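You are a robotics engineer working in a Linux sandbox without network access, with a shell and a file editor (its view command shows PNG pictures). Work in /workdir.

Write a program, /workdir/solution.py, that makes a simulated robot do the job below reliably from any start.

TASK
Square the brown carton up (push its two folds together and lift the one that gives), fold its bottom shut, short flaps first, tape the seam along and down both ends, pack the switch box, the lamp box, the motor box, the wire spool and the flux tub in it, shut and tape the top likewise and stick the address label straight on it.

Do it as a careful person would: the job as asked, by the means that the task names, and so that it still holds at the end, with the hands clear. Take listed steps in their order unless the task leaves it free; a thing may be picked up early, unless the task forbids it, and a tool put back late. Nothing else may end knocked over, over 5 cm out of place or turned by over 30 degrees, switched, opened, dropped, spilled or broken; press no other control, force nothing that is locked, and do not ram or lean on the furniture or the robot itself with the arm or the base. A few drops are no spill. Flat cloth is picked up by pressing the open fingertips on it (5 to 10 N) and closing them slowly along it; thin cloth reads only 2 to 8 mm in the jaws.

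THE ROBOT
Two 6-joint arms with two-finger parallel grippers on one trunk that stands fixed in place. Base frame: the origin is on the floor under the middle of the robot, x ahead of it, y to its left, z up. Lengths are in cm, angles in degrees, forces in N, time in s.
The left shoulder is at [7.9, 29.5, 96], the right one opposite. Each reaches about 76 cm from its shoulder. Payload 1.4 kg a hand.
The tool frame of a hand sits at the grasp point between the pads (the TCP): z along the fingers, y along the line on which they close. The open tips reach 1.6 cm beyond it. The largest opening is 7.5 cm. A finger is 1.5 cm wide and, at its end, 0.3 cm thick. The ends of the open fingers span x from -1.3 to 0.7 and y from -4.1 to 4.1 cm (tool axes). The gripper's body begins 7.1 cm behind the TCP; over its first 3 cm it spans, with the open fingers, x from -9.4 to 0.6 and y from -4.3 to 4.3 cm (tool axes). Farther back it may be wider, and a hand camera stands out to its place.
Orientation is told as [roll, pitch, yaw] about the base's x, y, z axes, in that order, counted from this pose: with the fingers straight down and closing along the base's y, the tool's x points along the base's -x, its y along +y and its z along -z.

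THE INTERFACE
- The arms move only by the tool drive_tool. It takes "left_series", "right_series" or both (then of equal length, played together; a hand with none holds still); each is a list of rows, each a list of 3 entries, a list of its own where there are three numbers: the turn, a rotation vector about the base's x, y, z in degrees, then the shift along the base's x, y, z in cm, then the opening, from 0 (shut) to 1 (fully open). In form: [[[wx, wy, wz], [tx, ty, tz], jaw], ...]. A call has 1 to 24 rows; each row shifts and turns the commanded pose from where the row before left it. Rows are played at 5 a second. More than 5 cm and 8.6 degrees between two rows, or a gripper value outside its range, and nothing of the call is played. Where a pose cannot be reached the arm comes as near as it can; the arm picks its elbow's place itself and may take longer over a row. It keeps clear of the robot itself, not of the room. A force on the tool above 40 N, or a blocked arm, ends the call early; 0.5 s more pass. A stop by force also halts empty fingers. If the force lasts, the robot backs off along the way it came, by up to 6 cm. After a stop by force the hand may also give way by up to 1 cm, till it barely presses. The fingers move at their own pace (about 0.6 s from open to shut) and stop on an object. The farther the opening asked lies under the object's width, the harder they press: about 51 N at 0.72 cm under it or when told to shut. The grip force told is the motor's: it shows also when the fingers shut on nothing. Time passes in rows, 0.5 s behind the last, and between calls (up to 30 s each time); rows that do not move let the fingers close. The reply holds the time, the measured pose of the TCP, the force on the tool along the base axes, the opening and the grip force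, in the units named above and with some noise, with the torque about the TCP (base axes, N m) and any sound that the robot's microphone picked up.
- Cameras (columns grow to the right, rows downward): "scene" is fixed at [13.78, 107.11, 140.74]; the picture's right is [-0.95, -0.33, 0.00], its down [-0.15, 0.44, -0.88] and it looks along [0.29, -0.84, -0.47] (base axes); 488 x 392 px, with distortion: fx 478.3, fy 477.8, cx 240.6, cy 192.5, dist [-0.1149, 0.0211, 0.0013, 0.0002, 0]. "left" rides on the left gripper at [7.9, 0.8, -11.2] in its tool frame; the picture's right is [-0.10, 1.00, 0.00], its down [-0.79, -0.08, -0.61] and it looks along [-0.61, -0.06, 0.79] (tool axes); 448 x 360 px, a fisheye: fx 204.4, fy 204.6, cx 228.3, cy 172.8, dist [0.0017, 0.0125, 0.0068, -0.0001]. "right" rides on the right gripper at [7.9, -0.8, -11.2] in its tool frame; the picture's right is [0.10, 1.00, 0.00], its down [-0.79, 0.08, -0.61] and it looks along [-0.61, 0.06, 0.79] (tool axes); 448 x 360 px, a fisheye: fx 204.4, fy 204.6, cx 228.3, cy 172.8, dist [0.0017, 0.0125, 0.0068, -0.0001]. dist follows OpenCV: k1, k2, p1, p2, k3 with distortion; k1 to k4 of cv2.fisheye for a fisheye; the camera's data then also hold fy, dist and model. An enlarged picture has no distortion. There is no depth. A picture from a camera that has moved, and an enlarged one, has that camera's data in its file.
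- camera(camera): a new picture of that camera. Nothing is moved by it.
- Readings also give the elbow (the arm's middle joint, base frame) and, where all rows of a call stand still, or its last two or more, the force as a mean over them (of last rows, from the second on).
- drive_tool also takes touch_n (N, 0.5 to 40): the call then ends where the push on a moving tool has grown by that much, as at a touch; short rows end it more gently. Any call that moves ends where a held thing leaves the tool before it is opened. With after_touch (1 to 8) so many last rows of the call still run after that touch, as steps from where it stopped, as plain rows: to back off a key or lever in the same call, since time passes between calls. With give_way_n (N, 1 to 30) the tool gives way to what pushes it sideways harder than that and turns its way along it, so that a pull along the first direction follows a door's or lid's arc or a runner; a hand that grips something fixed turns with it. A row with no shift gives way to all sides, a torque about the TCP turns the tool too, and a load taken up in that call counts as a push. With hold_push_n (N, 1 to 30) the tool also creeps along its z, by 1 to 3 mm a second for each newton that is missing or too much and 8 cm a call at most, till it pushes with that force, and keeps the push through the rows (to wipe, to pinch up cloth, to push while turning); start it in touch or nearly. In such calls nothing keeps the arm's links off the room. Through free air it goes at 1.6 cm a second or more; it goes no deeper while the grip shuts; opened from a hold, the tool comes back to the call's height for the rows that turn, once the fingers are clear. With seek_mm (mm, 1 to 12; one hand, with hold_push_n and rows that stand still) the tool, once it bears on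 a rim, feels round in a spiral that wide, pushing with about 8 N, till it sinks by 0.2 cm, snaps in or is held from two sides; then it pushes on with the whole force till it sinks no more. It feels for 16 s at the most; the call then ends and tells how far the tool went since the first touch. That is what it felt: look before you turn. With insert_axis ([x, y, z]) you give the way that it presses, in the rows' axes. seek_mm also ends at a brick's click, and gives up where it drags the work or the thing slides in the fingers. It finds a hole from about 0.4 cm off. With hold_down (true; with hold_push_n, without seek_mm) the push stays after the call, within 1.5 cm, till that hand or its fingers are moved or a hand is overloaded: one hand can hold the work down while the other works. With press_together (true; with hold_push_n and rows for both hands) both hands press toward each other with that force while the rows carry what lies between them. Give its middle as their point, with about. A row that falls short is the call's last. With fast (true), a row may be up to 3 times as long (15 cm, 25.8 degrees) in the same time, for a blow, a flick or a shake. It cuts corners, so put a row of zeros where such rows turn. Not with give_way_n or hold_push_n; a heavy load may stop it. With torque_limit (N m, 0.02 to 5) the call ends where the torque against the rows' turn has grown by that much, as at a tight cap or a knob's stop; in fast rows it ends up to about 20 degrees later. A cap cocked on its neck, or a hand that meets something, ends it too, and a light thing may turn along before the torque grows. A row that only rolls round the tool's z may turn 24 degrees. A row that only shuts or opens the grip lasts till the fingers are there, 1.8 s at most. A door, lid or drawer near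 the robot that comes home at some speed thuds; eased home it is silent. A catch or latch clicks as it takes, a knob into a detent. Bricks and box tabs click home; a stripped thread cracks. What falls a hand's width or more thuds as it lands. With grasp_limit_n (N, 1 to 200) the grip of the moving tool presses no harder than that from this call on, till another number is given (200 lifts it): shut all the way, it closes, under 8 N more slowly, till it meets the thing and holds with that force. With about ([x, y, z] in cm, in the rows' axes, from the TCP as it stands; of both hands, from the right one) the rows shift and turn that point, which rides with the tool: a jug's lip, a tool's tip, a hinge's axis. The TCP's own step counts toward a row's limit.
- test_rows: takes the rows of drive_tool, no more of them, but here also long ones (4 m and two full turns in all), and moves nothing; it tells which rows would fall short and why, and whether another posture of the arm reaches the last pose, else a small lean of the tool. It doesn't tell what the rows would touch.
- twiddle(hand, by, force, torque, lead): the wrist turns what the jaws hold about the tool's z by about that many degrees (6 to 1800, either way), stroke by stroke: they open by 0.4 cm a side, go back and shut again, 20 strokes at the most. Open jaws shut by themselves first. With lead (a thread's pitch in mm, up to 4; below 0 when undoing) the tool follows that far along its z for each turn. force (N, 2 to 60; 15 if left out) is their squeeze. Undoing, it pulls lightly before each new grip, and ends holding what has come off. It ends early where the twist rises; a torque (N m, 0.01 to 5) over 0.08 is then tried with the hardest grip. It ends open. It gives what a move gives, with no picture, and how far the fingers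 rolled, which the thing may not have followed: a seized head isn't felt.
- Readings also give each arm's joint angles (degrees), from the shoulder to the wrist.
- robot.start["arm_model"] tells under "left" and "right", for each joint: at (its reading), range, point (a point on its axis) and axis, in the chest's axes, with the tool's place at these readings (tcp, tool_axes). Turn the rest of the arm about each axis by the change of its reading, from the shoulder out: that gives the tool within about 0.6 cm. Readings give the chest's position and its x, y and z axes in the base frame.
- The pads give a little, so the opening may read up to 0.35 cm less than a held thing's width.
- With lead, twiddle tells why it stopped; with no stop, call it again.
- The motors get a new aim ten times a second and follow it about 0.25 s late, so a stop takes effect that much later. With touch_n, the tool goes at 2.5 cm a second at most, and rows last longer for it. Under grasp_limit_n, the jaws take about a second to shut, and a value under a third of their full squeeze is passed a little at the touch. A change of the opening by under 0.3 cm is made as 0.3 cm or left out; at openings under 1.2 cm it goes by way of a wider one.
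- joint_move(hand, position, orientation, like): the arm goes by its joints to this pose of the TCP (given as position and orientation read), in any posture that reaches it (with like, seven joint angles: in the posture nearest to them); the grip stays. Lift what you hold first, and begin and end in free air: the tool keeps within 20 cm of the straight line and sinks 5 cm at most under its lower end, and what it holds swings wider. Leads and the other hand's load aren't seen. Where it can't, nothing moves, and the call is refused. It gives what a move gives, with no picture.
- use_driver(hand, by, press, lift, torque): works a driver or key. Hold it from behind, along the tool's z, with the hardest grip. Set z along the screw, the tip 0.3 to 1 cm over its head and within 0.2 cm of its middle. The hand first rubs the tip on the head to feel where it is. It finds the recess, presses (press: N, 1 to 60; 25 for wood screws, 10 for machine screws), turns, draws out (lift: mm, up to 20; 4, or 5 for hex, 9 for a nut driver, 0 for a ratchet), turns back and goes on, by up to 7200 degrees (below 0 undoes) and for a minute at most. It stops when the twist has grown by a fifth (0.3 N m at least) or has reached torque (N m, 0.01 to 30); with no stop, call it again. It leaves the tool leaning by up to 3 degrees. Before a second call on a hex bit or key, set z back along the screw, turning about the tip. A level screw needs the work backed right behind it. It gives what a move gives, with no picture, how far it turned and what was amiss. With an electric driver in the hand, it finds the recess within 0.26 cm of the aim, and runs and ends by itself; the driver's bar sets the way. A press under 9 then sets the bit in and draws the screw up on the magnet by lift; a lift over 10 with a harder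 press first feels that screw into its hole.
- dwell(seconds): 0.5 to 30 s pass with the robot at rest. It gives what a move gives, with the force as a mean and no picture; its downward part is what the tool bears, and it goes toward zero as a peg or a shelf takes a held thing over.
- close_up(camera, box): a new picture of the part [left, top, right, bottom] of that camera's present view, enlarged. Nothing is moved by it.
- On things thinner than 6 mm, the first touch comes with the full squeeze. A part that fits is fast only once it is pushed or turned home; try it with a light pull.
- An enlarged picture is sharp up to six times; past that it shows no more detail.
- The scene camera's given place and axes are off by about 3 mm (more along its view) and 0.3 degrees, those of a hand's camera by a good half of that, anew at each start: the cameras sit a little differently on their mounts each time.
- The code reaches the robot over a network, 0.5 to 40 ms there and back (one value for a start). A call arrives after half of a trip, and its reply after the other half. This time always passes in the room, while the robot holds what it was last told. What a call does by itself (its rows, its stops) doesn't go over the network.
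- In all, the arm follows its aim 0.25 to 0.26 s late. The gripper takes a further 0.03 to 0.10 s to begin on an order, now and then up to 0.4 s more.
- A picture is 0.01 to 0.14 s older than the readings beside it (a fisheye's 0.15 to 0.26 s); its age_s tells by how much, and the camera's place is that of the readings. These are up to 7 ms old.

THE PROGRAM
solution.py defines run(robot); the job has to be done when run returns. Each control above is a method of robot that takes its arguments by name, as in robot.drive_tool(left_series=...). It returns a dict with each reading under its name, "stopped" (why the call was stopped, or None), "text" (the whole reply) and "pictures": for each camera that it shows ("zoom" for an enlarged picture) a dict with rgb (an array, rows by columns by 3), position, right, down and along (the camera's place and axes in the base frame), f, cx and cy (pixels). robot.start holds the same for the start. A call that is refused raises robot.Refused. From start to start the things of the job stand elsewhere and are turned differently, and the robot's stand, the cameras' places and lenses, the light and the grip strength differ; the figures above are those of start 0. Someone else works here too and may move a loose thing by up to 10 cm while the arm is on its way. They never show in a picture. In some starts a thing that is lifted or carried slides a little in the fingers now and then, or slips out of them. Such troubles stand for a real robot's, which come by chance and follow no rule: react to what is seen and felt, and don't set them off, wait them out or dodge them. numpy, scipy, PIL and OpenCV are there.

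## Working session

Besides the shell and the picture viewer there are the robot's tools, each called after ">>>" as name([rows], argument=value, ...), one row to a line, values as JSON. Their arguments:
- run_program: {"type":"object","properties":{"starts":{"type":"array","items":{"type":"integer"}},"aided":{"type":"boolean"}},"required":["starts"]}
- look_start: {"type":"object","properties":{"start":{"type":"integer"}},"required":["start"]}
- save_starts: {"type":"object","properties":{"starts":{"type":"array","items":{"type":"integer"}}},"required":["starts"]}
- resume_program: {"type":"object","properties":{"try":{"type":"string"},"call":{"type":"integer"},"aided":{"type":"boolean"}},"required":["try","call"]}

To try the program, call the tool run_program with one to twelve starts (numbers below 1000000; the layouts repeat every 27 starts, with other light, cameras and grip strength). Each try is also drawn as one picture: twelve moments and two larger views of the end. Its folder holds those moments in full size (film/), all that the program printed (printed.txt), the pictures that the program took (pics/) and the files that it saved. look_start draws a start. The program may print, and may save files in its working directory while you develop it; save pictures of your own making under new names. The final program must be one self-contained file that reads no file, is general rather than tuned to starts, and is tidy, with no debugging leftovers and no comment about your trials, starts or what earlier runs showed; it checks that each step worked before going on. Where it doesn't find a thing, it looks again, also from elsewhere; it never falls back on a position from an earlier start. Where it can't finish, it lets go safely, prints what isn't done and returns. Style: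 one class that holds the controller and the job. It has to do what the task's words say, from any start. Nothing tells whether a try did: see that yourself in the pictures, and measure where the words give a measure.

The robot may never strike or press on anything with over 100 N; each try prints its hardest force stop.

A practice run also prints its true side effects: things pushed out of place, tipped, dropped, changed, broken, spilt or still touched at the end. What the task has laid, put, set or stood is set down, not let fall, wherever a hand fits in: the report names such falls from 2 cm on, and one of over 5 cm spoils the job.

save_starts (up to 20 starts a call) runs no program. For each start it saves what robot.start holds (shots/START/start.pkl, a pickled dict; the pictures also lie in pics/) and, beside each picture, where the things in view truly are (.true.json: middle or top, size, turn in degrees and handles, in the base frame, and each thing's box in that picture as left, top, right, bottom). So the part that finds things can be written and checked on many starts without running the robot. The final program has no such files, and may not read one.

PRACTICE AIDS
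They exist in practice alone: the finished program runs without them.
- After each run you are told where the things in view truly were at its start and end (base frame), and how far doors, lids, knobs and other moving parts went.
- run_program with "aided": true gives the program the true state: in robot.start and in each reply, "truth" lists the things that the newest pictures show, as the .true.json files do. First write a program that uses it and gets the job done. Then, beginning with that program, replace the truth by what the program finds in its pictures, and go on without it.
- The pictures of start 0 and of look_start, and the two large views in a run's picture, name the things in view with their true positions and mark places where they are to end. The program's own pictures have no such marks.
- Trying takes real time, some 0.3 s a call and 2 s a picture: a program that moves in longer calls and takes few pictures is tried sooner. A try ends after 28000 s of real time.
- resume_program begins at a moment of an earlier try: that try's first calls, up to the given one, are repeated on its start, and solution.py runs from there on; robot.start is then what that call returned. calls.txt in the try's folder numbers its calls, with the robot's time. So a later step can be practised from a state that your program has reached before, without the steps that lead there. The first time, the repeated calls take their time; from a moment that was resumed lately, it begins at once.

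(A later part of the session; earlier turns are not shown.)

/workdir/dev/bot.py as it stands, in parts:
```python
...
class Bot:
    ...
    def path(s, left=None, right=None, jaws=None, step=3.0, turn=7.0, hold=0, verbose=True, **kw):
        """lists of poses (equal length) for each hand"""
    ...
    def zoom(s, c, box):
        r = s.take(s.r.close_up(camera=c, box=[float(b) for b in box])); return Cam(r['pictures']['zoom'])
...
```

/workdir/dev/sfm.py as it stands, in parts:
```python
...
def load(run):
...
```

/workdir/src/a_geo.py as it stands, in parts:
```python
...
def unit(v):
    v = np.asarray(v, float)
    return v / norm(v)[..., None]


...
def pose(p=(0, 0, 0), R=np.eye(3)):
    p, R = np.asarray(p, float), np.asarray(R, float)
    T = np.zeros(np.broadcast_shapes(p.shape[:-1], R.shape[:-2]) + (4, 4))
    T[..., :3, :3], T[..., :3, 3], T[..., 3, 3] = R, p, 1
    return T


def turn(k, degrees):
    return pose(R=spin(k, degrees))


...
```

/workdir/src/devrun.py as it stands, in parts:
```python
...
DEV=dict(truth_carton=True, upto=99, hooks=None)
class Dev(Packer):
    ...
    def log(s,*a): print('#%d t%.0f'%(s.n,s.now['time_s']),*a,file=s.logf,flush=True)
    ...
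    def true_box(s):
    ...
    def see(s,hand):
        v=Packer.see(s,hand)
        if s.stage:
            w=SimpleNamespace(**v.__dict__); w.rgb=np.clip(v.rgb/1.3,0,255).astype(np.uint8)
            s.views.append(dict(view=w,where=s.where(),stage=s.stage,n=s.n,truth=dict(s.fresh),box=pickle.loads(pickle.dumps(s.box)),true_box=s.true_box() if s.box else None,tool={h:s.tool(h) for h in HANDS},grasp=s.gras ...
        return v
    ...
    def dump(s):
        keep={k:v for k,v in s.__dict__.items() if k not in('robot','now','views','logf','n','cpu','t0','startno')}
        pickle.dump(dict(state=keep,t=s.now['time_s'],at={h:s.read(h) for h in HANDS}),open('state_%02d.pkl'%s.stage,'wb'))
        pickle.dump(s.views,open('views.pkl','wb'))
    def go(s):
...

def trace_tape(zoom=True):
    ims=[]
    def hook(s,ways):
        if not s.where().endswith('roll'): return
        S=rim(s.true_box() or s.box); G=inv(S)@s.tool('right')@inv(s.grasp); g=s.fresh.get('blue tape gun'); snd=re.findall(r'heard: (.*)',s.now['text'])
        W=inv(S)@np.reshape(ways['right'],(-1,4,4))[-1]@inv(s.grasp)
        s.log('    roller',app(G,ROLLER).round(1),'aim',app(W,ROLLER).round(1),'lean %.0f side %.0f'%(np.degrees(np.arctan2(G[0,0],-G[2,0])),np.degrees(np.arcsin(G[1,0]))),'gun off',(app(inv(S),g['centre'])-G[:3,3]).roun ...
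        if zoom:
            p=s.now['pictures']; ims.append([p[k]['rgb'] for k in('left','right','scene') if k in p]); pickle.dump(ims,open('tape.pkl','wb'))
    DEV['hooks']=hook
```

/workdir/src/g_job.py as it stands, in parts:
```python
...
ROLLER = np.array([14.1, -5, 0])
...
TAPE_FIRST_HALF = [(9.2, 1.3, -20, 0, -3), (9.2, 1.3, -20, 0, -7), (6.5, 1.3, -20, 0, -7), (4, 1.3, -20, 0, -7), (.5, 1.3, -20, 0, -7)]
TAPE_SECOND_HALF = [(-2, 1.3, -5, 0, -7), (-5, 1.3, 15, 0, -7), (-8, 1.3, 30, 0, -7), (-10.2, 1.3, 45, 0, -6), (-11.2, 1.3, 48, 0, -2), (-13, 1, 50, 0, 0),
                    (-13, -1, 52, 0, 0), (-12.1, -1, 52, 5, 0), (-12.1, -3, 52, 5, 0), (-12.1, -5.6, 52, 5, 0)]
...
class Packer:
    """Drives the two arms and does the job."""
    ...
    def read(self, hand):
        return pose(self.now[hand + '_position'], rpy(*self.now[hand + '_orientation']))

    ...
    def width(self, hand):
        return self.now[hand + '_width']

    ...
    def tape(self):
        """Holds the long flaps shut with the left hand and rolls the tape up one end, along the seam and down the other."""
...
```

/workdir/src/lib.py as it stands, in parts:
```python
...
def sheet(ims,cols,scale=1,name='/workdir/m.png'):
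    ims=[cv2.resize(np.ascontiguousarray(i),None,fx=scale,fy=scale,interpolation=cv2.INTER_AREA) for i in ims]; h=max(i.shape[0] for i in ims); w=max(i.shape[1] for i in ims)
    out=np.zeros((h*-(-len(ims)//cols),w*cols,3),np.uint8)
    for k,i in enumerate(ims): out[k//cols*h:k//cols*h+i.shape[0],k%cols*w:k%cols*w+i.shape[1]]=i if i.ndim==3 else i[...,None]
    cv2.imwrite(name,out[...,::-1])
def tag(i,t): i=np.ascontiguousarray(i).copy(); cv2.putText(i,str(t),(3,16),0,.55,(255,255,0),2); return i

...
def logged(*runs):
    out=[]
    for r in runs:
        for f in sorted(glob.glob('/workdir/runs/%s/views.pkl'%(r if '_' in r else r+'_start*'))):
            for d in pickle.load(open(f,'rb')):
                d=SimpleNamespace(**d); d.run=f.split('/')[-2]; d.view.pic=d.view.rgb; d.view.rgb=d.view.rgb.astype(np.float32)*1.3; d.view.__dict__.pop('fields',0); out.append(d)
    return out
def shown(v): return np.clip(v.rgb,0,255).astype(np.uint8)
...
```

View /workdir/m.png

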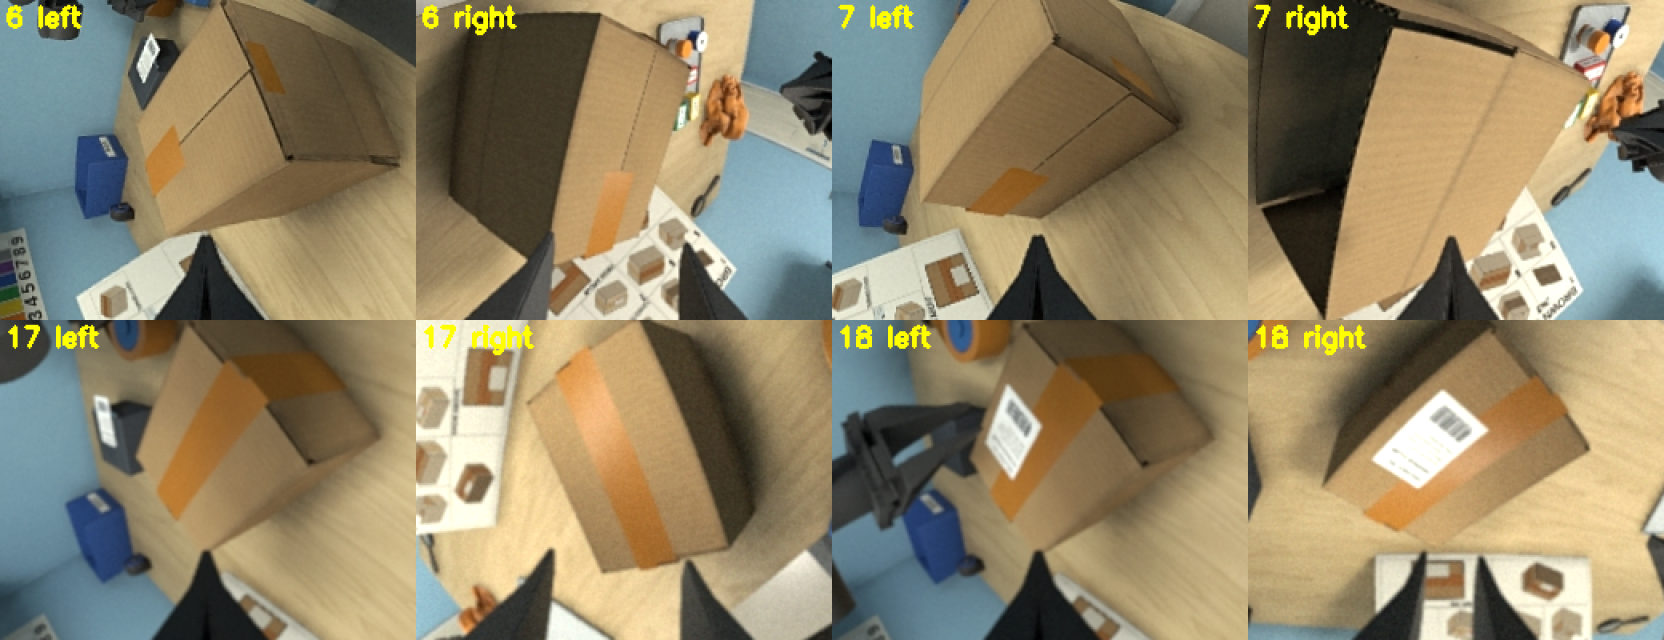

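```bash
cd /workdir; export OMP_NUM_THREADS=1 OPENBLAS_NUM_THREADS=1; cat > t1.py <<'E'
import sys; sys.path.insert(0,'src')
from lib import *
ims=[]
for d in logged('088'):
    if 'carton_views' in d.where and d.stage==6: ims.append(tag(shown(d.view)[:180,100:360],'%s %s'%(d.run[9:],d.view.hand)))
sheet(ims,6,1)
E
python t1.py; python - <<'E'
s=open('/workdir/src/devrun.py').read()
s=s.replace("""        if zoom:
            p=s.now['pictures']; ims.append([p[k]['rgb'] for k in('left','right','scene') if k in p]); pickle.dump(ims,open('tape.pkl','wb'))""","""        if zoom and zoom(app(G,ROLLER)):
            ims.append([s.robot.camera(camera=k)['pictures'][k]['rgb'] for k in HANDS]+[s.robot.close_up(camera='scene',box=zbox)['pictures']['zoom']['rgb']]); pickle.dump(ims,open('tape.pkl','wb'))""").replace("def trace_tape(zoom=True):","def trace_tape(zoom=None,zbox=[250,60,440,215]):")
open('/workdir/src/devrun.py','w').write(s)
E
cat > solution.py <<'E'
import sys; sys.path.insert(0,'/workdir/src')
from devrun import *
def run(robot):
    trace_tape(lambda p: -9<p[0]<3 and p[2]>0); DEV['upto']=7
    del TAPE_SECOND_HALF[3:]
    Dev(robot).go()
E
python - <<'E'
s=open('/workdir/solution.py').read().replace("    del TAPE_SECOND_HALF[3:]\n","    TAPE_SECOND_HALF[3]=None\n")
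open('/workdir/solution.py','w').write(s)
E
```

```text
(no output)
```

View /workdir/m.png

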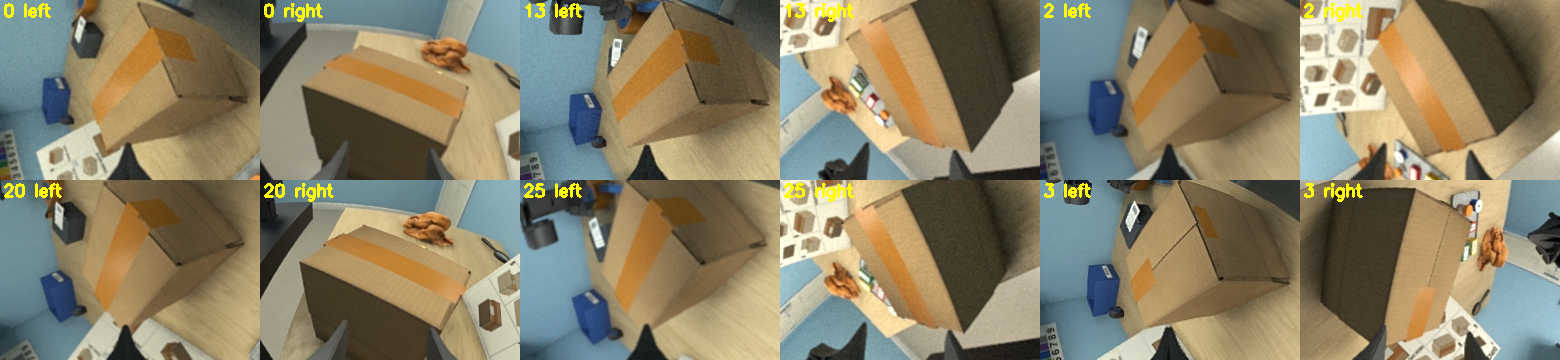

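>>> resume_program(try="088_start3", call=193, aided=true)

```text
start 3: the program ran to its end; ended at 412 s after 43 calls; force stops 0; side effects: parcel back bottom is still touched; parcel gun is still touched; picture: runs/090_start3/film.png
truly, at the start (base frame, cm): brown carton middle [50.7, 14.8, 74.2], turned -77.0 degrees; switch box middle [49.1, 40.6, 75.6], turned -85.0 degrees; brown carton inside top [45.9, 13.7, 81.8], turned -77.0 degrees; lamp box middle [57.4, 44.7, 75.7], turned 4.0 degrees; motor box middle [57.2, 37.1, 76.1], turned -1.0 degrees; wire spool middle [41.4, 44.4, 75.8], turned 92.0 degrees; flux tub middle [41.9, 36.4, 76.3], turned -88.0 degrees; address label middle [48.9, -37.3, 81.5], turned -108.0 degrees; brown carton back bottom flap middle [44.9, -1.9, 75.1], turned to 0.0 degrees (shut 90.0, open 0.0); brown carton front bottom flap middle [41.6, 12.7, 74.2], turned to 0.0 degrees (shut 90.0, open 0.0); brown carton left bottom flap middle [41.3, 15.7, 74.8], turned to 0.0 degrees (shut 90.0, open 0.0); brown carton back wall middle [54.0, 0.2, 75.1], turned to 178.0 degrees (shut 90.0, open 0.0); blue tape gun middle [48.5, -19.4, 76.9], turned 13.0 degrees; brown carton left wall middle [50.0, 17.7, 74.8], turned to 2.0 degrees (shut 90.0, open 0.0); brown carton back top flap middle [63.2, 2.2, 75.1], turned to 0.0 degrees (shut 90.0, open 0.0); brown carton front top flap middle [59.9, 16.9, 74.2], turned to 0.0 degrees (shut 90.0, open 0.0)
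truly, at the end (base frame, cm): brown carton middle [38.7, -6.4, 87.1], turned -29.0 degrees; switch box middle [49.1, 40.6, 75.6], turned -85.0 degrees; brown carton inside top [42.4, 0.3, 92.1], turned -29.0 degrees; lamp box middle [57.4, 44.7, 75.7], turned 4.0 degrees; motor box middle [57.2, 37.1, 76.1], turned -1.0 degrees; wire spool middle [41.4, 44.4, 75.8], turned 92.0 degrees; flux tub middle [41.9, 36.4, 76.3], turned -88.0 degrees; address label middle [48.9, -37.3, 81.5], turned -108.0 degrees; brown carton back bottom flap middle [44.5, 3.6, 92.7], turned to 90.4 degrees (shut 90.0, open 0.0); brown carton back wall middle [46.3, 7.0, 87.1], turned to 90.9 degrees (shut 90.0, open 0.0); blue tape gun middle [33.1, 5.5, 108.8], turned -30.0 degrees; brown carton left bottom flap middle [36.5, 3.6, 92.2], turned to 91.9 degrees (shut 90.0, open 0.0); brown carton front bottom flap middle [40.6, -3.1, 92.7], turned to 90.4 degrees (shut 90.0, open 0.0); brown carton right bottom flap middle [48.6, -3.0, 92.1], turned to 93.8 degrees (shut 90.0, open 0.0); brown carton left wall middle [33.2, 5.5, 87.1], turned to 89.1 degrees (shut 90.0, open 0.0); brown carton back top flap middle [46.4, 7.1, 77.8], turned to -2.1 degrees (shut 90.0, open 0.0)
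truly, parts that move: brown carton back bottom flap turns from 90 (shut) to 0 (open) degrees: 0 at the start, 0 to 90.5 on the way, 90.4 at the end; brown carton front bottom flap turns from 90 (shut) to 0 (open) degrees: 0 at the start, 0 to 90.4 on the way, 90.4 at the end; brown carton left bottom flap turns from 90 (shut) to 0 (open) degrees: 0 at the start, 0 to 92 on the way, 91.9 at the end; brown carton back wall turns from 90 (shut) to 0 (open) degrees: 178 at the start, 90.8 to 178 on the way, 90.9 at the end; brown carton left wall turns from 90 (shut) to 0 (open) degrees: 2 at the start, 2 to 89.2 on the way, 89.1 at the end; brown carton back top flap turns from 90 (shut) to 0 (open) degrees: 0 at the start, -2.1 to 1 on the way, -2.1 at the end; brown carton front top flap turns from 90 (shut) to 0 (open) degrees: 0 at the start, 0 to 0 on the way, 0 at the end; brown carton right bottom flap turns from 90 (shut) to 0 (open) degrees: 93.9 at the start, 93.8 to 93.9 on the way, 93.8 at the end
FAILED 6 TypeError('cannot unpack non-iterable NoneType object')
```

```bash
cd /workdir; export OMP_NUM_THREADS=1 OPENBLAS_NUM_THREADS=1; grep roller runs/090_start3/log.txt | tail -5 | cut -c1-190; cat > t1.py <<'E'
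import sys; sys.path.insert(0,'src')
from lib import *
I=pickle.load(open('runs/090_start3/tape.pkl','rb'))
sheet([tag(cv2.resize(np.asarray(I[k][j]),(448,360)),k) for j in (0,2) for k in range(len(I))],len(I),.9)
E
python t1.py
```

```text
#24 t391     roller [5.3 0.1 1.1] aim [ 5.9 -0.1 -0. ] lean -18 side 1 gun off [-0.1 -0.7  0.4] F [3. 2. 3.] w 2.18 flaps [90. 90.] gap 10.3 ['rip']
#25 t393     roller [2.  0.1 1.1] aim [ 2.3 -0.2 -0.1] lean -18 side 1 gun off [-0.  -0.6  0.4] F [2. 2. 3.] w 2.18 flaps [90. 90.] gap 7.0 ['rip']
#29 t406     roller [-1.2  0.6  1.1] aim [-1.5 -0.3 -0.3] lean -4 side -0 gun off [-0.2 -0.6  0.3] F [1. 1. 3.] w 2.18 flaps [90. 90.] gap 2.1 ['rip, rip']
#30 t409     roller [-4.5  0.4  1.1] aim [-5.6 -1.5 -1.3] lean 15 side -0 gun off [-0.3 -0.5  0.3] F [1. 2. 3.] w 2.18 flaps [90. 90.] gap 1.7 ['rip, rip']
#31 t412     roller [-7.8  0.4  1.2] aim [-8.8 -1.4 -1.5] lean 29 side -1 gun off [-0.4 -0.6  0.2] F [1. 1. 3.] w 2.18 flaps [90. 90.] gap 2.5 ['rip, rip']
```

View /workdir/m.png

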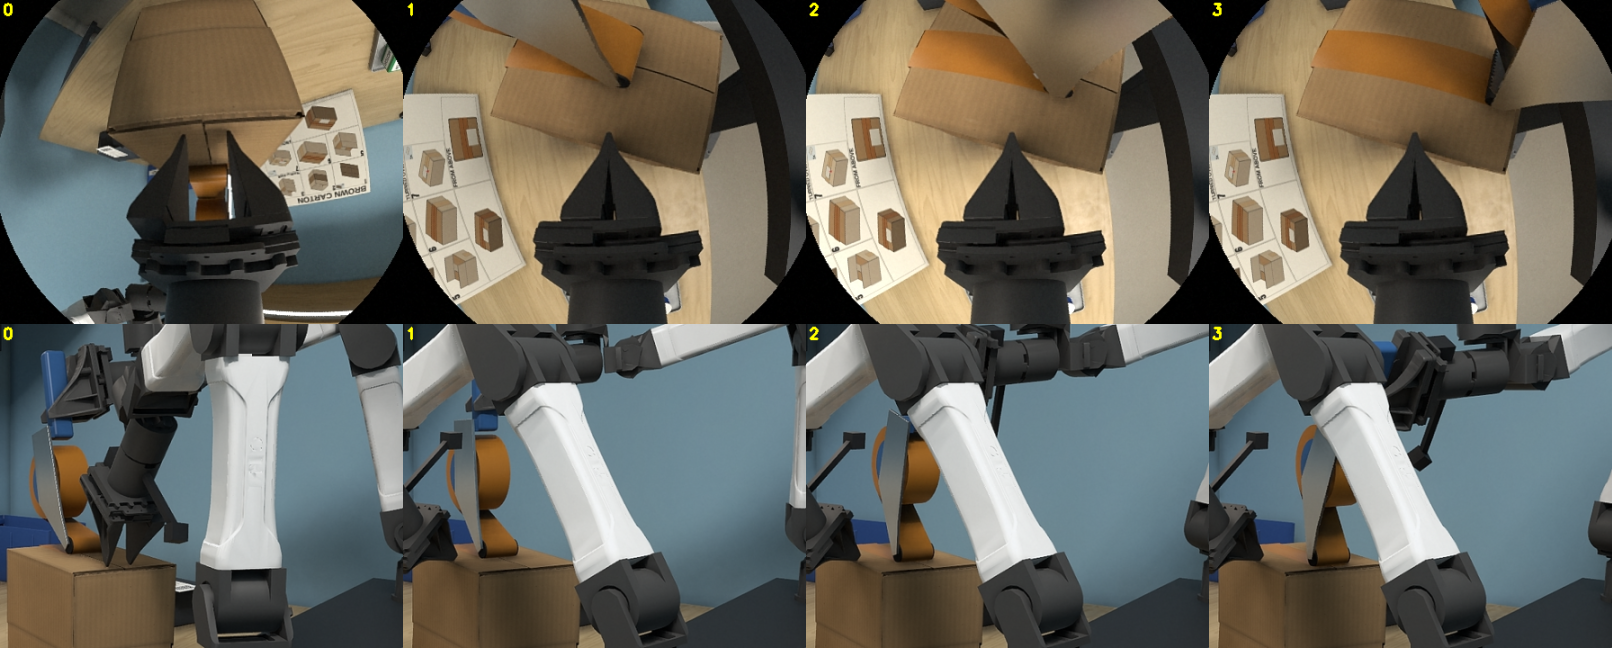

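```bash
cd /workdir; export OMP_NUM_THREADS=1 OPENBLAS_NUM_THREADS=1; grep "roll (0.5\|roll (-12.1, -5.6, 52" runs/088_start*/log.txt | cut -c10-150; cat > t1.py <<'E'
import sys; sys.path.insert(0,'src')
from lib import *
for d in logged('088_start3'):
    if 'blue tape gun' in d.truth: print(d.truth['blue tape gun']); break
E
python t1.py; grep -n -i "gun" dev/*.md notes* 2>/dev/null | head -5; sed -n '/^def own_weight/,$p' src/a_geo.py
```

```text
start0/log.txt:#222 t401   roll (0.5, 1.3, -20) [ 2.2 -0.1  1.4] box [-0.   0.1  0.4] gun off [-0.1 -0.6  0.1]
start0/log.txt:#236 t432   roll (-12.1, -5.6, 52) [-10.7   0.3  -4.6] box [ 0.6 -0.6  2.7] gun off [-0.5 -0.5 -0.4]
start13/log.txt:#198 t374   roll (0.5, 1.3, -20) [2.  0.1 1.1] box [-0.2 -0.1  1. ] gun off [-0.3 -0.5  0.3]
start13/log.txt:#211 t404   roll (-12.1, -5.6, 52) [-11.1   0.1  -4.9] box [-0.2 -0.6  1.5] gun off [-0.9 -0.3 -0.4]
start2/log.txt:#210 t402   roll (0.5, 1.3, -20) [2.1 0.1 1.2] box [-0.   0.   0.2] gun off [-0.2 -0.5  0.3]
start2/log.txt:#224 t433   roll (-12.1, -5.6, 52) [-11.1   0.1  -4.7] box [ 0.  -0.6  0.6] gun off [-0.8 -0.1 -0.5]
start2/log.txt:#452 t849   roll (0.5, 1.3, -20) [2.1 0.2 1.1] box [-0.   0.1 -0.1] gun off [ 0.  -0.4  0.1]
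start2/log.txt:#465 t879   roll (-12.1, -5.6, 52) [-11.5   0.1  -4.8] box [ 0. -0.  0.] gun off [-0.7 -0.1 -0.6]
start20/log.txt:#197 t370   roll (0.5, 1.3, -20) [2.5 0.2 1.7] box [0.  0.1 0.1] gun off [-0.5 -0.7 -0.2]
start20/log.txt:#210 t398   roll (-12.1, -5.6, 52) [-10.9   0.1  -4.7] box [ 0.2 -0.7  1.5] gun off [-0.7 -0.7 -0.8]
start25/log.txt:#202 t386   roll (0.5, 1.3, -20) [2.1 0.1 1.5] box [-0.1  0.1  0.1] gun off [-0.3 -0.6  0.1]
start25/log.txt:#215 t415   roll (-12.1, -5.6, 52) [-11.1   0.   -4.5] box [ 0.1 -0.5  1.8] gun off [-0.8 -0.4 -0.6]
start3/log.txt:#219 t395   roll (0.5, 1.3, -20) [2.2 0.2 1.3] box [-0.  -0.1  0.1] gun off [-0.2 -0.1  0.3]
start3/log.txt:#232 t424   roll (-12.1, -5.6, 52) [-10.7  -0.   -5. ] box [ 0.3 -0.9  1.9] gun off [-1.1  0.2 -0.6]
{'name': 'blue tape gun', 'centre': [48.5, -19.4, 76.9], 'size': [30.7, 12.5, 5.8], 'yaw': 13.0, 'tilt': 0, 'foot_top_z': [74.0, 79.8], 'handles': [[39.8, -23.2, 76.9]]}
def own_weight(hand, Q):
    shoulder, elbow, pitch, wrist, _, T = links(hand, Q)
    parts = (((shoulder + elbow) / 2, 11.8, 2), ((elbow + pitch) / 2, 9.8, 3), ((pitch + wrist) / 2, 4.4, 4), (app(T, [-4, 0, -11]), 10.8, 5))
    return sum(moments(hand, Q, -Z * weight, at) * (np.arange(6) < bearers) for at, weight, bearers in parts)


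def tip_pose(p, R, tip=TIP):
    return pose(np.asarray(p, float) - R @ np.asarray(tip, float), R)


def loaded(hand, T, *loads):
    """The aim at which the soft arm rests at T while it exerts these (force, point) loads."""
    q = joints(hand, T)[0]
    return tool_at(hand, q + np.degrees(sum(moments(hand, q, force, at) for force, at in loads) / STIFFNESS))


# ---------------------------------------------------------------- clearance

FINGER = np.array([(.2, 1.55, .3), (-.5, 1.55, .3), (.2, .6, .35), (-1.4, .6, .35), (.2, -.6, .45), (-1.2, -.6, .45), (-2.5, -.6, .45),
                   (0, -2, .65), (-1.8, -2, .65), (-3.4, -2, .65), (-.3, -3.6, .95), (-2.7, -3.6, .95), (-4.7, -3.6, .95),
                   (-.5, -5.3, 1.2), (-3.3, -5.3, 1.2), (-6, -5.3, 1.2), (-9, -6.2, 1.2)])
ARM_RADII = np.array([3.6, 3.3, 3.6] + [3.3] * 5 + [4.8] + [3.6] * 4 + [4.5])
BODY = [(pose([1, 0, 83]), np.array([13.5, 48, 3])), (pose([-7, 0, 120]), np.array([3, 3, 40]))]
BENCH = (pose([70, 0, TABLE - 4]), np.array([52, 100, 4]))


def hand_balls(hand, width):
    """Balls (x, y, z, radius) that cover the hand and its camera, in the tool frame."""
    x, z, r = FINGER.T
    fingers = [np.c_[x, s * (width / 2 + .8 * r), z, r] for s in (-1, 1)]
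    palm = [(x, y, -7.5, 1.35) for x in (-8.3, -5.7, -3.1, -.6) for y in (-3.15, 0, 3.15)]
    motor = [(-4.4, 0, z, 3) for z in (-10.5, -13.5, -16.6)]
    camera = [(x, .5 * SIDE[hand], -12, .8) for x in (.5, 2.3, 4.1, 5.9)] + [(8.6, .8 * SIDE[hand], -12, 1.8)]
    return np.vstack(fingers + [palm, motor, camera])


def arm_balls(hand, Q, balls):
    """Centres and radii of the balls that cover the hand and the arm."""
    shoulder, elbow, pitch, wrist, last, T = links(hand, Q)
    arm = [wrist - 4.6 * last[..., 0], (pitch + wrist) / 2]
    arm += [pitch + (elbow - pitch) * s for s in np.linspace(0, 1, 7)] + [elbow + (shoulder - elbow) * s for s in np.linspace(.2, 1, 5)]
    return np.concatenate([app(T, balls[:, :3]), np.stack(arm, -2)], -2), np.r_[balls[:, 3], ARM_RADII]


def box_gap(P, T, half):
    d = np.abs((P - T[:3, 3]) @ T[:3, :3]) - half
    return norm(np.maximum(d, 0)) + np.minimum(d.max(-1), 0)


def ball_gap(P, r, O, ro):
    squares = (P * P).sum(-1)[..., None] + (O * O).sum(-1)[..., None, :] - 2 * P @ np.swapaxes(O, -1, -2)
    return (np.sqrt(np.maximum(squares, 0)) - r[:, None] - ro).min((-1, -2))


def clearance(hand, Q, balls, boxes, other=None):
    """The least gap between the arm at these joint angles and boxes, its own upper arm and the other arm."""
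    P, r = arm_balls(hand, Q, balls)
    n = len(balls)
    gap = ball_gap(P[..., :n, :], r[:n], P[..., -5:, :], r[-5:]) + 1
    for T, half in boxes:
        gap = np.minimum(gap, (box_gap(P, T, half) - r).min(-1))
    if other is not None:
        gap = np.minimum(gap, ball_gap(P, r, *other) - 1)
    return gap
```

```bash
cd /workdir; python - <<'E'
s=open('/workdir/src/devrun.py').read()
s=s.replace("""'F',(S[:3,:3].T@s.now['right_contact_force']).round(),'w %.2f'%s.width('right'),'flaps',(s.true_box() or s.box).numbers[6:].round(),""","""'true side %.1f tilt %s'%(np.degrees(np.arcsin(unit(np.subtract(g['centre'],g['handles'][0]))@S[:3,1])),g['tilt']) if g else '','F',(S[:3,:3].T@s.now['right_contact_force']).round(),""")
open('/workdir/src/devrun.py','w').write(s)
E
cat > solution.py <<'E'
import sys; sys.path.insert(0,'/workdir/src')
from devrun import *
import lib
class D(Dev):
    def roll(s,S,way):
        if way is TAPE_FIRST_HALF: seq=[(9.2,0,-3),(9.2,0,-7),(7.2,0,-7),(7.2,-3,-7),(5.2,-3,-7),(5.2,-6,-7),(3.2,-6,-7),(3.2,0,-7),(.5,0,-7)]
        elif way is TAPE_SECOND_HALF: seq=[(.5,3,-7),(-1.5,3,-7),(-1.5,6,-7),(-3.5,6,-7),(-3.5,0,-7),(-5.5,0,-7),(-5.5,0,-4),(-7.5,0,-4),(-9,0,-7)]
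        else: return Dev.roll(s,S,way)
        for x,tilt,f in seq:
            S2=S@pose([0,0,1.3])@turn(0,tilt)@pose([0,0,-1.3]); s.log('  x',x,'tilt',tilt,'f',f)
            Packer.roll(s,S2,[(x,1.3,np.interp(-x,[-.5,2,5,8],[-20,-5,15,30]),0,f)])
        if way is TAPE_SECOND_HALF: s.see('left'); raise RuntimeError
def run(robot):
    trace_tape(); DEV['upto']=7
    D(robot).go()
E
```

```text
(no output)
```

>>> resume_program(try="088_start3", call=193, aided=true)

```text
start 3: the program ran to its end; ended at 422 s after 42 calls; force stops 0; side effects: parcel back bottom is still touched; parcel gun is still touched; picture: runs/091_start3/film.png
truly, at the start (base frame, cm): brown carton middle [50.7, 14.8, 74.2], turned -77.0 degrees; switch box middle [49.1, 40.6, 75.6], turned -85.0 degrees; brown carton inside top [45.9, 13.7, 81.8], turned -77.0 degrees; lamp box middle [57.4, 44.7, 75.7], turned 4.0 degrees; motor box middle [57.2, 37.1, 76.1], turned -1.0 degrees; wire spool middle [41.4, 44.4, 75.8], turned 92.0 degrees; flux tub middle [41.9, 36.4, 76.3], turned -88.0 degrees; address label middle [48.9, -37.3, 81.5], turned -108.0 degrees; brown carton back bottom flap middle [44.9, -1.9, 75.1], turned to 0.0 degrees (shut 90.0, open 0.0); brown carton front bottom flap middle [41.6, 12.7, 74.2], turned to 0.0 degrees (shut 90.0, open 0.0); brown carton left bottom flap middle [41.3, 15.7, 74.8], turned to 0.0 degrees (shut 90.0, open 0.0); brown carton back wall middle [54.0, 0.2, 75.1], turned to 178.0 degrees (shut 90.0, open 0.0); blue tape gun middle [48.5, -19.4, 76.9], turned 13.0 degrees; brown carton left wall middle [50.0, 17.7, 74.8], turned to 2.0 degrees (shut 90.0, open 0.0); brown carton back top flap middle [63.2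, 2.2, 75.1], turned to 0.0 degrees (shut 90.0, open 0.0); brown carton front top flap middle [59.9, 16.9, 74.2], turned to 0.0 degrees (shut 90.0, open 0.0)
truly, at the end (base frame, cm): brown carton middle [38.7, -6.4, 87.1], turned -29.0 degrees; switch box middle [49.1, 40.6, 75.6], turned -85.0 degrees; brown carton inside top [42.4, 0.3, 92.1], turned -29.0 degrees; lamp box middle [57.4, 44.7, 75.7], turned 4.0 degrees; motor box middle [57.2, 37.1, 76.1], turned -1.0 degrees; wire spool middle [41.4, 44.4, 75.8], turned 92.0 degrees; flux tub middle [41.9, 36.4, 76.3], turned -88.0 degrees; address label middle [48.9, -37.3, 81.5], turned -108.0 degrees; brown carton back bottom flap middle [44.4, 3.6, 92.7], turned to 90.4 degrees (shut 90.0, open 0.0); brown carton back wall middle [46.3, 7.0, 87.1], turned to 90.9 degrees (shut 90.0, open 0.0); blue tape gun middle [32.0, 5.9, 108.8], turned -29.0 degrees; brown carton left bottom flap middle [36.4, 3.5, 92.2], turned to 92.2 degrees (shut 90.0, open 0.0); brown carton front bottom flap middle [40.5, -3.1, 92.7], turned to 90.4 degrees (shut 90.0, open 0.0); brown carton right bottom flap middle [48.5, -3.0, 92.1], turned to 93.8 degrees (shut 90.0, open 0.0); brown carton left wall middle [33.1, 5.4, 87.1], turned to 89.1 degrees (shut 90.0, open 0.0); brown carton back top flap middle [46.4, 7.1, 77.8], turned to -2.7 degrees (shut 90.0, open 0.0)
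truly, parts that move: brown carton back bottom flap turns from 90 (shut) to 0 (open) degrees: 0 at the start, 0 to 90.5 on the way, 90.4 at the end; brown carton front bottom flap turns from 90 (shut) to 0 (open) degrees: 0 at the start, 0 to 90.5 on the way, 90.4 at the end; brown carton left bottom flap turns from 90 (shut) to 0 (open) degrees: 0 at the start, 0 to 92.5 on the way, 92.2 at the end; brown carton back wall turns from 90 (shut) to 0 (open) degrees: 178 at the start, 90.8 to 178 on the way, 90.9 at the end; brown carton left wall turns from 90 (shut) to 0 (open) degrees: 2 at the start, 2 to 89.2 on the way, 89.1 at the end; brown carton back top flap turns from 90 (shut) to 0 (open) degrees: 0 at the start, -2.7 to 0 on the way, -2.7 at the end; brown carton front top flap turns from 90 (shut) to 0 (open) degrees: 0 at the start, 0 to 0 on the way, 0 at the end; brown carton right bottom flap turns from 90 (shut) to 0 (open) degrees: 93.9 at the start, 93.8 to 93.9 on the way, 93.8 at the end
FAILED 6 RuntimeError()
```

```bash
cd /workdir; grep -A1 "  x " runs/091_start3/log.txt | grep -v "^--" | sed 's/^#[0-9]* t[0-9]* *//; s/aim \[[^]]*\]//' | paste - - | cut -c1-200; grep roller runs/091_start3/log.txt | head -3
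```

```text
x 9.2 tilt 0 f -3	roller [9.4 0.3 1.2]  lean -20 side 0 gun off [-0.2 -0.5  0.3] true side 0.7 tilt 91 F [ 2.  3. -2.] gap 14.2 ['rip']
x 9.2 tilt 0 f -7	roller [9.6 0.2 1. ]  lean -20 side -0 gun off [-0.3 -0.5  0.5] true side 0.7 tilt 91 F [5. 4. 5.] gap 14.5 []
x 7.2 tilt 0 f -7	roller [8.5 0.3 1.1]  lean -19 side 1 gun off [ 0.  -0.7  0.4] true side 1.3 tilt 91 F [ 1. -0.  2.] gap 13.4 ['rip']
x 7.2 tilt -3 f -7	roller [8.5 0.3 1. ]  lean -18 side -2 gun off [-0.1 -0.7  0.5] true side -1.4 tilt 88 F [-2. -3. -0.] gap 13.4 []
x 5.2 tilt -3 f -7	roller [7.  0.4 1.1]  lean -17 side -2 gun off [-0.1 -0.7  0.4] true side -1.3 tilt 89 F [5. 4. 5.] gap 11.9 []
x 5.2 tilt -6 f -7	roller [6.4 0.1 1.1]  lean -18 side -5 gun off [-0.1 -0.7  0.5] true side -4.9 tilt 85 F [-3. -4.  0.] gap 11.3 ['rip']
x 3.2 tilt -6 f -7	roller [4.7 0.3 1.2]  lean -18 side -5 gun off [-0.1 -0.7  0.4] true side -4.3 tilt 85 F [3. 1. 4.] gap 9.7 ['rip']
x 3.2 tilt 0 f -7	roller [4.2 0.4 1.2]  lean -18 side 1 gun off [-0.2 -0.5  0.4] true side 1.1 tilt 91 F [4. 2. 5.] gap 9.2 []
x 0.5 tilt 0 f -7	roller [1.9 0.6 1.1]  lean -18 side 1 gun off [-0.  -0.7  0.3] true side 1.9 tilt 92 F [2. 0. 4.] gap 6.9 ['rip']
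x 0.5 tilt 3 f -7	roller [1.4 0.9 1.2]  lean -18 side 4 gun off [-0.3 -0.5  0.4] true side 4.3 tilt 94 F [-3. -0.  1.] gap 2.9 ['rip']
x -1.5 tilt 3 f -7	roller [-0.7  0.8  1.2]  lean -7 side 3 gun off [-0.1 -0.6  0.3] true side 3.7 tilt 94 F [2. 2. 5.] gap 2.2 ['rip']
x -1.5 tilt 6 f -7	roller [-0.9  0.8  1.3]  lean -7 side 6 gun off [-0.2 -0.6  0.2] true side 6.7 tilt 97 F [1. 1. 3.] gap 2.1 []
x -3.5 tilt 6 f -7	roller [-3.   0.6  1.3]  lean 5 side 6 gun off [-0.1 -0.6  0.3] true side 6.3 tilt 97 F [1. 1. 4.] gap 2.3 ['rip']
x -3.5 tilt 0 f -7	roller [-3.1  0.4  1.1]  lean 5 side 0 gun off [-0.3 -0.5  0.3] true side 0.6 tilt 91 F [-1. -4.  1.] gap 2.4 []
x -5.5 tilt 0 f -7	roller [-5.   0.4  1.1]  lean 18 side -1 gun off [-0.3 -0.6  0.2] true side -0.5 tilt 90 F [1. 1. 4.] gap 1.7 ['rip']
x -5.5 tilt 0 f -4	roller [-5.2  0.5  1.3]  lean 18 side -0 gun off [-0.5 -0.6  0.1] true side -0.5 tilt 90 F [0. 1. 2.] gap 1.7 ['rip']
x -7.5 tilt 0 f -4	roller [-7.3  0.5  1.4]  lean 27 side -0 gun off [-0.5 -0.5  0. ] true side -0.3 tilt 90 F [1. 2. 0.] gap 2.1 []
x -9 tilt 0 f -7	roller [-8.9  0.3  1.2]  lean 29 side -1 gun off [-0.5 -0.5  0.2] true side -0.2 tilt 90 F [1. 0. 4.] gap 3.0 ['rip']
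#15 t379     roller [12.9 -0.1 -5.3] aim [14.2  1.2 -2.5] lean -20 side 0 gun off [-0.1 -0.5  0.3] true side 1.0 tilt 91 F [ 4.  3. -2.] gap 19.1 []
#16 t381     roller [11.3 -0.2 -5. ] aim [ 5.  -1.2 -2. ] lean -21 side -0 gun off [ 0.5 -0.8  0.3] true side 0.4 tilt 91 F [ 9.  2. -3.] gap 17.4 ['rip']
#17 t382     roller [11.4 -0.1 -3.3] aim [ 5.1 -1.1  0.4] lean -22 side -1 gun off [ 0.4 -0.8  0.2] true side 0.7 tilt 91 F [ 3. -1. -6.] gap 17.1 ['rip']
```

```bash
cd /workdir; cat > solution.py <<'E'
import sys; sys.path.insert(0,'/workdir/src')
from devrun import *
import lib
class D(Dev):
    def roll(s,S,way):
        if way is TAPE_FIRST_HALF: seq=[(9.2,1.3,-3),(9.2,1.3,-10),(7.2,1.3,-10),(7.2,1.8,0),(4.2,1.8,0),(4.2,1.3,-10),(2.5,1.3,-10),(.5,1.3,-10)]
        elif way is TAPE_SECOND_HALF: seq=[(.5,1.3,-2),(-1.5,1.3,-2),(-3.5,1.3,-2),(-3.5,1.3,-10),(-5.5,1.3,-10),(-7.5,1.3,-10),(-9,1.3,-10)]
        else: return Dev.roll(s,S,way)
        for x,z,f in seq:
            s.log('  x',x,'z',z,'f',f)
            Packer.roll(s,S,[(x,z,np.interp(-x,[-.5,2,5,8],[-20,-5,15,30]),0,f)])
            if way is TAPE_SECOND_HALF: s.see('left')
        if way is TAPE_SECOND_HALF: raise RuntimeError
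def run(robot):
    trace_tape(); DEV['upto']=7
    D(robot).go()
E
```

```text
(no output)
```

>>> resume_program(try="088_start3", call=193, aided=true)

```text
start 3: the program ran to its end; ended at 424 s after 45 calls; force stops 0; side effects: parcel back bottom is still touched; parcel gun is still touched; picture: runs/092_start3/film.png
truly, at the start (base frame, cm): brown carton middle [50.7, 14.8, 74.2], turned -77.0 degrees; switch box middle [49.1, 40.6, 75.6], turned -85.0 degrees; brown carton inside top [45.9, 13.7, 81.8], turned -77.0 degrees; lamp box middle [57.4, 44.7, 75.7], turned 4.0 degrees; motor box middle [57.2, 37.1, 76.1], turned -1.0 degrees; wire spool middle [41.4, 44.4, 75.8], turned 92.0 degrees; flux tub middle [41.9, 36.4, 76.3], turned -88.0 degrees; address label middle [48.9, -37.3, 81.5], turned -108.0 degrees; brown carton back bottom flap middle [44.9, -1.9, 75.1], turned to 0.0 degrees (shut 90.0, open 0.0); brown carton front bottom flap middle [41.6, 12.7, 74.2], turned to 0.0 degrees (shut 90.0, open 0.0); brown carton left bottom flap middle [41.3, 15.7, 74.8], turned to 0.0 degrees (shut 90.0, open 0.0); brown carton back wall middle [54.0, 0.2, 75.1], turned to 178.0 degrees (shut 90.0, open 0.0); blue tape gun middle [48.5, -19.4, 76.9], turned 13.0 degrees; brown carton left wall middle [50.0, 17.7, 74.8], turned to 2.0 degrees (shut 90.0, open 0.0); brown carton back top flap middle [63.2, 2.2, 75.1], turned to 0.0 degrees (shut 90.0, open 0.0); brown carton front top flap middle [59.9, 16.9, 74.2], turned to 0.0 degrees (shut 90.0, open 0.0)
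truly, at the end (base frame, cm): brown carton middle [38.7, -6.4, 87.1], turned -29.0 degrees; switch box middle [49.1, 40.6, 75.6], turned -85.0 degrees; brown carton inside top [42.3, 0.3, 92.1], turned -29.0 degrees; lamp box middle [57.4, 44.7, 75.7], turned 4.0 degrees; motor box middle [57.2, 37.1, 76.1], turned -1.0 degrees; wire spool middle [41.4, 44.4, 75.8], turned 92.0 degrees; flux tub middle [41.9, 36.4, 76.3], turned -88.0 degrees; address label middle [48.9, -37.3, 81.5], turned -108.0 degrees; brown carton back bottom flap middle [44.4, 3.6, 92.7], turned to 90.5 degrees (shut 90.0, open 0.0); brown carton back wall middle [46.2, 7.0, 87.1], turned to 90.9 degrees (shut 90.0, open 0.0); blue tape gun middle [33.2, 5.6, 108.6], turned -23.0 degrees; brown carton left bottom flap middle [36.4, 3.5, 92.2], turned to 92.3 degrees (shut 90.0, open 0.0); brown carton right bottom flap middle [48.5, -3.0, 92.1], turned to 93.9 degrees (shut 90.0, open 0.0); brown carton front bottom flap middle [40.1, -3.8, 95.0], turned to 52.3 degrees (shut 90.0, open 0.0); brown carton left wall middle [33.1, 5.4, 87.1], turned to 89.1 degrees (shut 90.0, open 0.0); brown carton right wall middle [51.8, -4.8, 87.1], turned to 89.1 degrees (shut 90.0, open 0.0)
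truly, parts that move: brown carton back bottom flap turns from 90 (shut) to 0 (open) degrees: 0 at the start, 0 to 90.8 on the way, 90.5 at the end; brown carton front bottom flap turns from 90 (shut) to 0 (open) degrees: 0 at the start, 0 to 90.7 on the way, 52.3 at the end; brown carton left bottom flap turns from 90 (shut) to 0 (open) degrees: 0 at the start, 0 to 96.4 on the way, 92.3 at the end; brown carton back wall turns from 90 (shut) to 0 (open) degrees: 178 at the start, 90.8 to 178 on the way, 90.9 at the end; brown carton left wall turns from 90 (shut) to 0 (open) degrees: 2 at the start, 2 to 89.2 on the way, 89.1 at the end; brown carton back top flap turns from 90 (shut) to 0 (open) degrees: 0 at the start, 0 to 0 on the way, 0 at the end; brown carton front top flap turns from 90 (shut) to 0 (open) degrees: 0 at the start, 0 to 0 on the way, 0 at the end; brown carton right bottom flap turns from 90 (shut) to 0 (open) degrees: 93.9 at the start, 93.8 to 98.8 on the way, 93.9 at the end
FAILED 6 RuntimeError()
```

```bash
cd /workdir; export OMP_NUM_THREADS=1 OPENBLAS_NUM_THREADS=1; grep -A2 "  x " runs/092_start3/log.txt | grep -v "^--\|!" | sed 's/^#[0-9]* t[0-9]* *//; s/aim \[[^]]*\]//;s/true side.*F/F/' | tr '\n' ' ' | sed 's/ x /\nx /g' | cut -c1-200; cat > t1.py <<'E'
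import sys; sys.path.insert(0,'src')
from lib import *
D=logged('091')[-1:]+logged('092')[-7:]
sheet([tag(shown(d.view)[:220,60:420],k) for k,d in enumerate(D)],4,1.1)
E
python t1.py
```

```text
x 9.2 z 1.3 f -3 roller [9.6 0.4 1.7]  lean -20 side 1 gun off [-0.4 -0.1 -0.2] F [5. 3. 2.] gap 14.3 []
x 9.2 z 1.3 f -10 roller [9.7 0.4 1.4]  lean -19 side 1 gun off [-0.5 -0.1  0.1] F [1. 1. 6.] gap 14.6 []
x 7.2 z 1.3 f -10 roller [9.1 0.6 1.4]  lean -18 side 2 gun off [-0.2 -0.2  0.1] F [-1. -3.  4.] gap 13.9 []
x 7.2 z 1.8 f 0 roller [7.4 0.1 2. ]  lean -20 side 0 gun off [-0.3 -0.2 -0.3] F [ 4.  2. -3.] gap 12.2 []
x 4.2 z 1.8 f 0 roller [4.4 0.1 1.8]  lean -20 side 0 gun off [-0.3 -0.2 -0.3] F [ 2.  3. -3.] gap 9.3 []
x 4.2 z 1.3 f -10 roller [4.6 0.1 1.4]  lean -19 side 0 gun off [-0.4 -0.1  0. ] F [ 0. -1.  6.] gap 9.5 ['snap, rip']
x 2.5 z 1.3 f -10 roller [3.9 0.4 1.4]  lean -18 side 1 gun off [-0.3 -0.2  0. ] F [ 2. -1.  8.] gap 8.9 []
x 0.5 z 1.3 f -10 roller [2.3 0.8 1.5]  lean -18 side 2 gun off [-0.2 -0.2 -0. ] F [ 3. -0.  6.] gap 7.3 []
x 0.5 z 1.3 f -2 roller [1.4 1.  1.8]  lean -18 side 1 gun off [-0.3 -0.1 -0.3] F [ 1.  1. -2.] gap 2.8 ['rip']
x -1.5 z 1.3 f -2 roller [-1.   1.1  1.8]  lean -7 side 1 gun off [-0.3 -0.2 -0.3] F [ 0. -0. -3.] gap 1.9 []
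x -3.5 z 1.3 f -2 roller [-3.   1.1  1.9]  lean 6 side 1 gun off [-0.4 -0.1 -0.4] F [ 3.  5. -0.] gap 1.8 []
x -3.5 z 1.3 f -10 roller [-3.3  0.7  1.5]  lean 5 side 0 gun off [-0.1 -0.1 -0. ] F [ 1. -1.  7.] gap 2.1 []
x -5.5 z 1.3 f -10 roller [-4.5  0.6  1.5]  lean 18 side -0 gun off [-0.1 -0.1 -0.1] F [1. 0. 6.] gap 1.5 []
x -7.5 z 1.3 f -10 roller [-6.9  0.4  1.5]  lean 28 side -1 gun off [-0.  -0.  -0.2] F [ 1. -0.  7.] gap 2.1 []
x -9 z 1.3 f -10 roller [-7.7  0.   1.4]  lean 31 side -2 gun off [ 0.  -0.1 -0.2] F [2. 1. 8.] gap 2.8 [] FAILED taping the bottom Traceback (most recent call last): 
```

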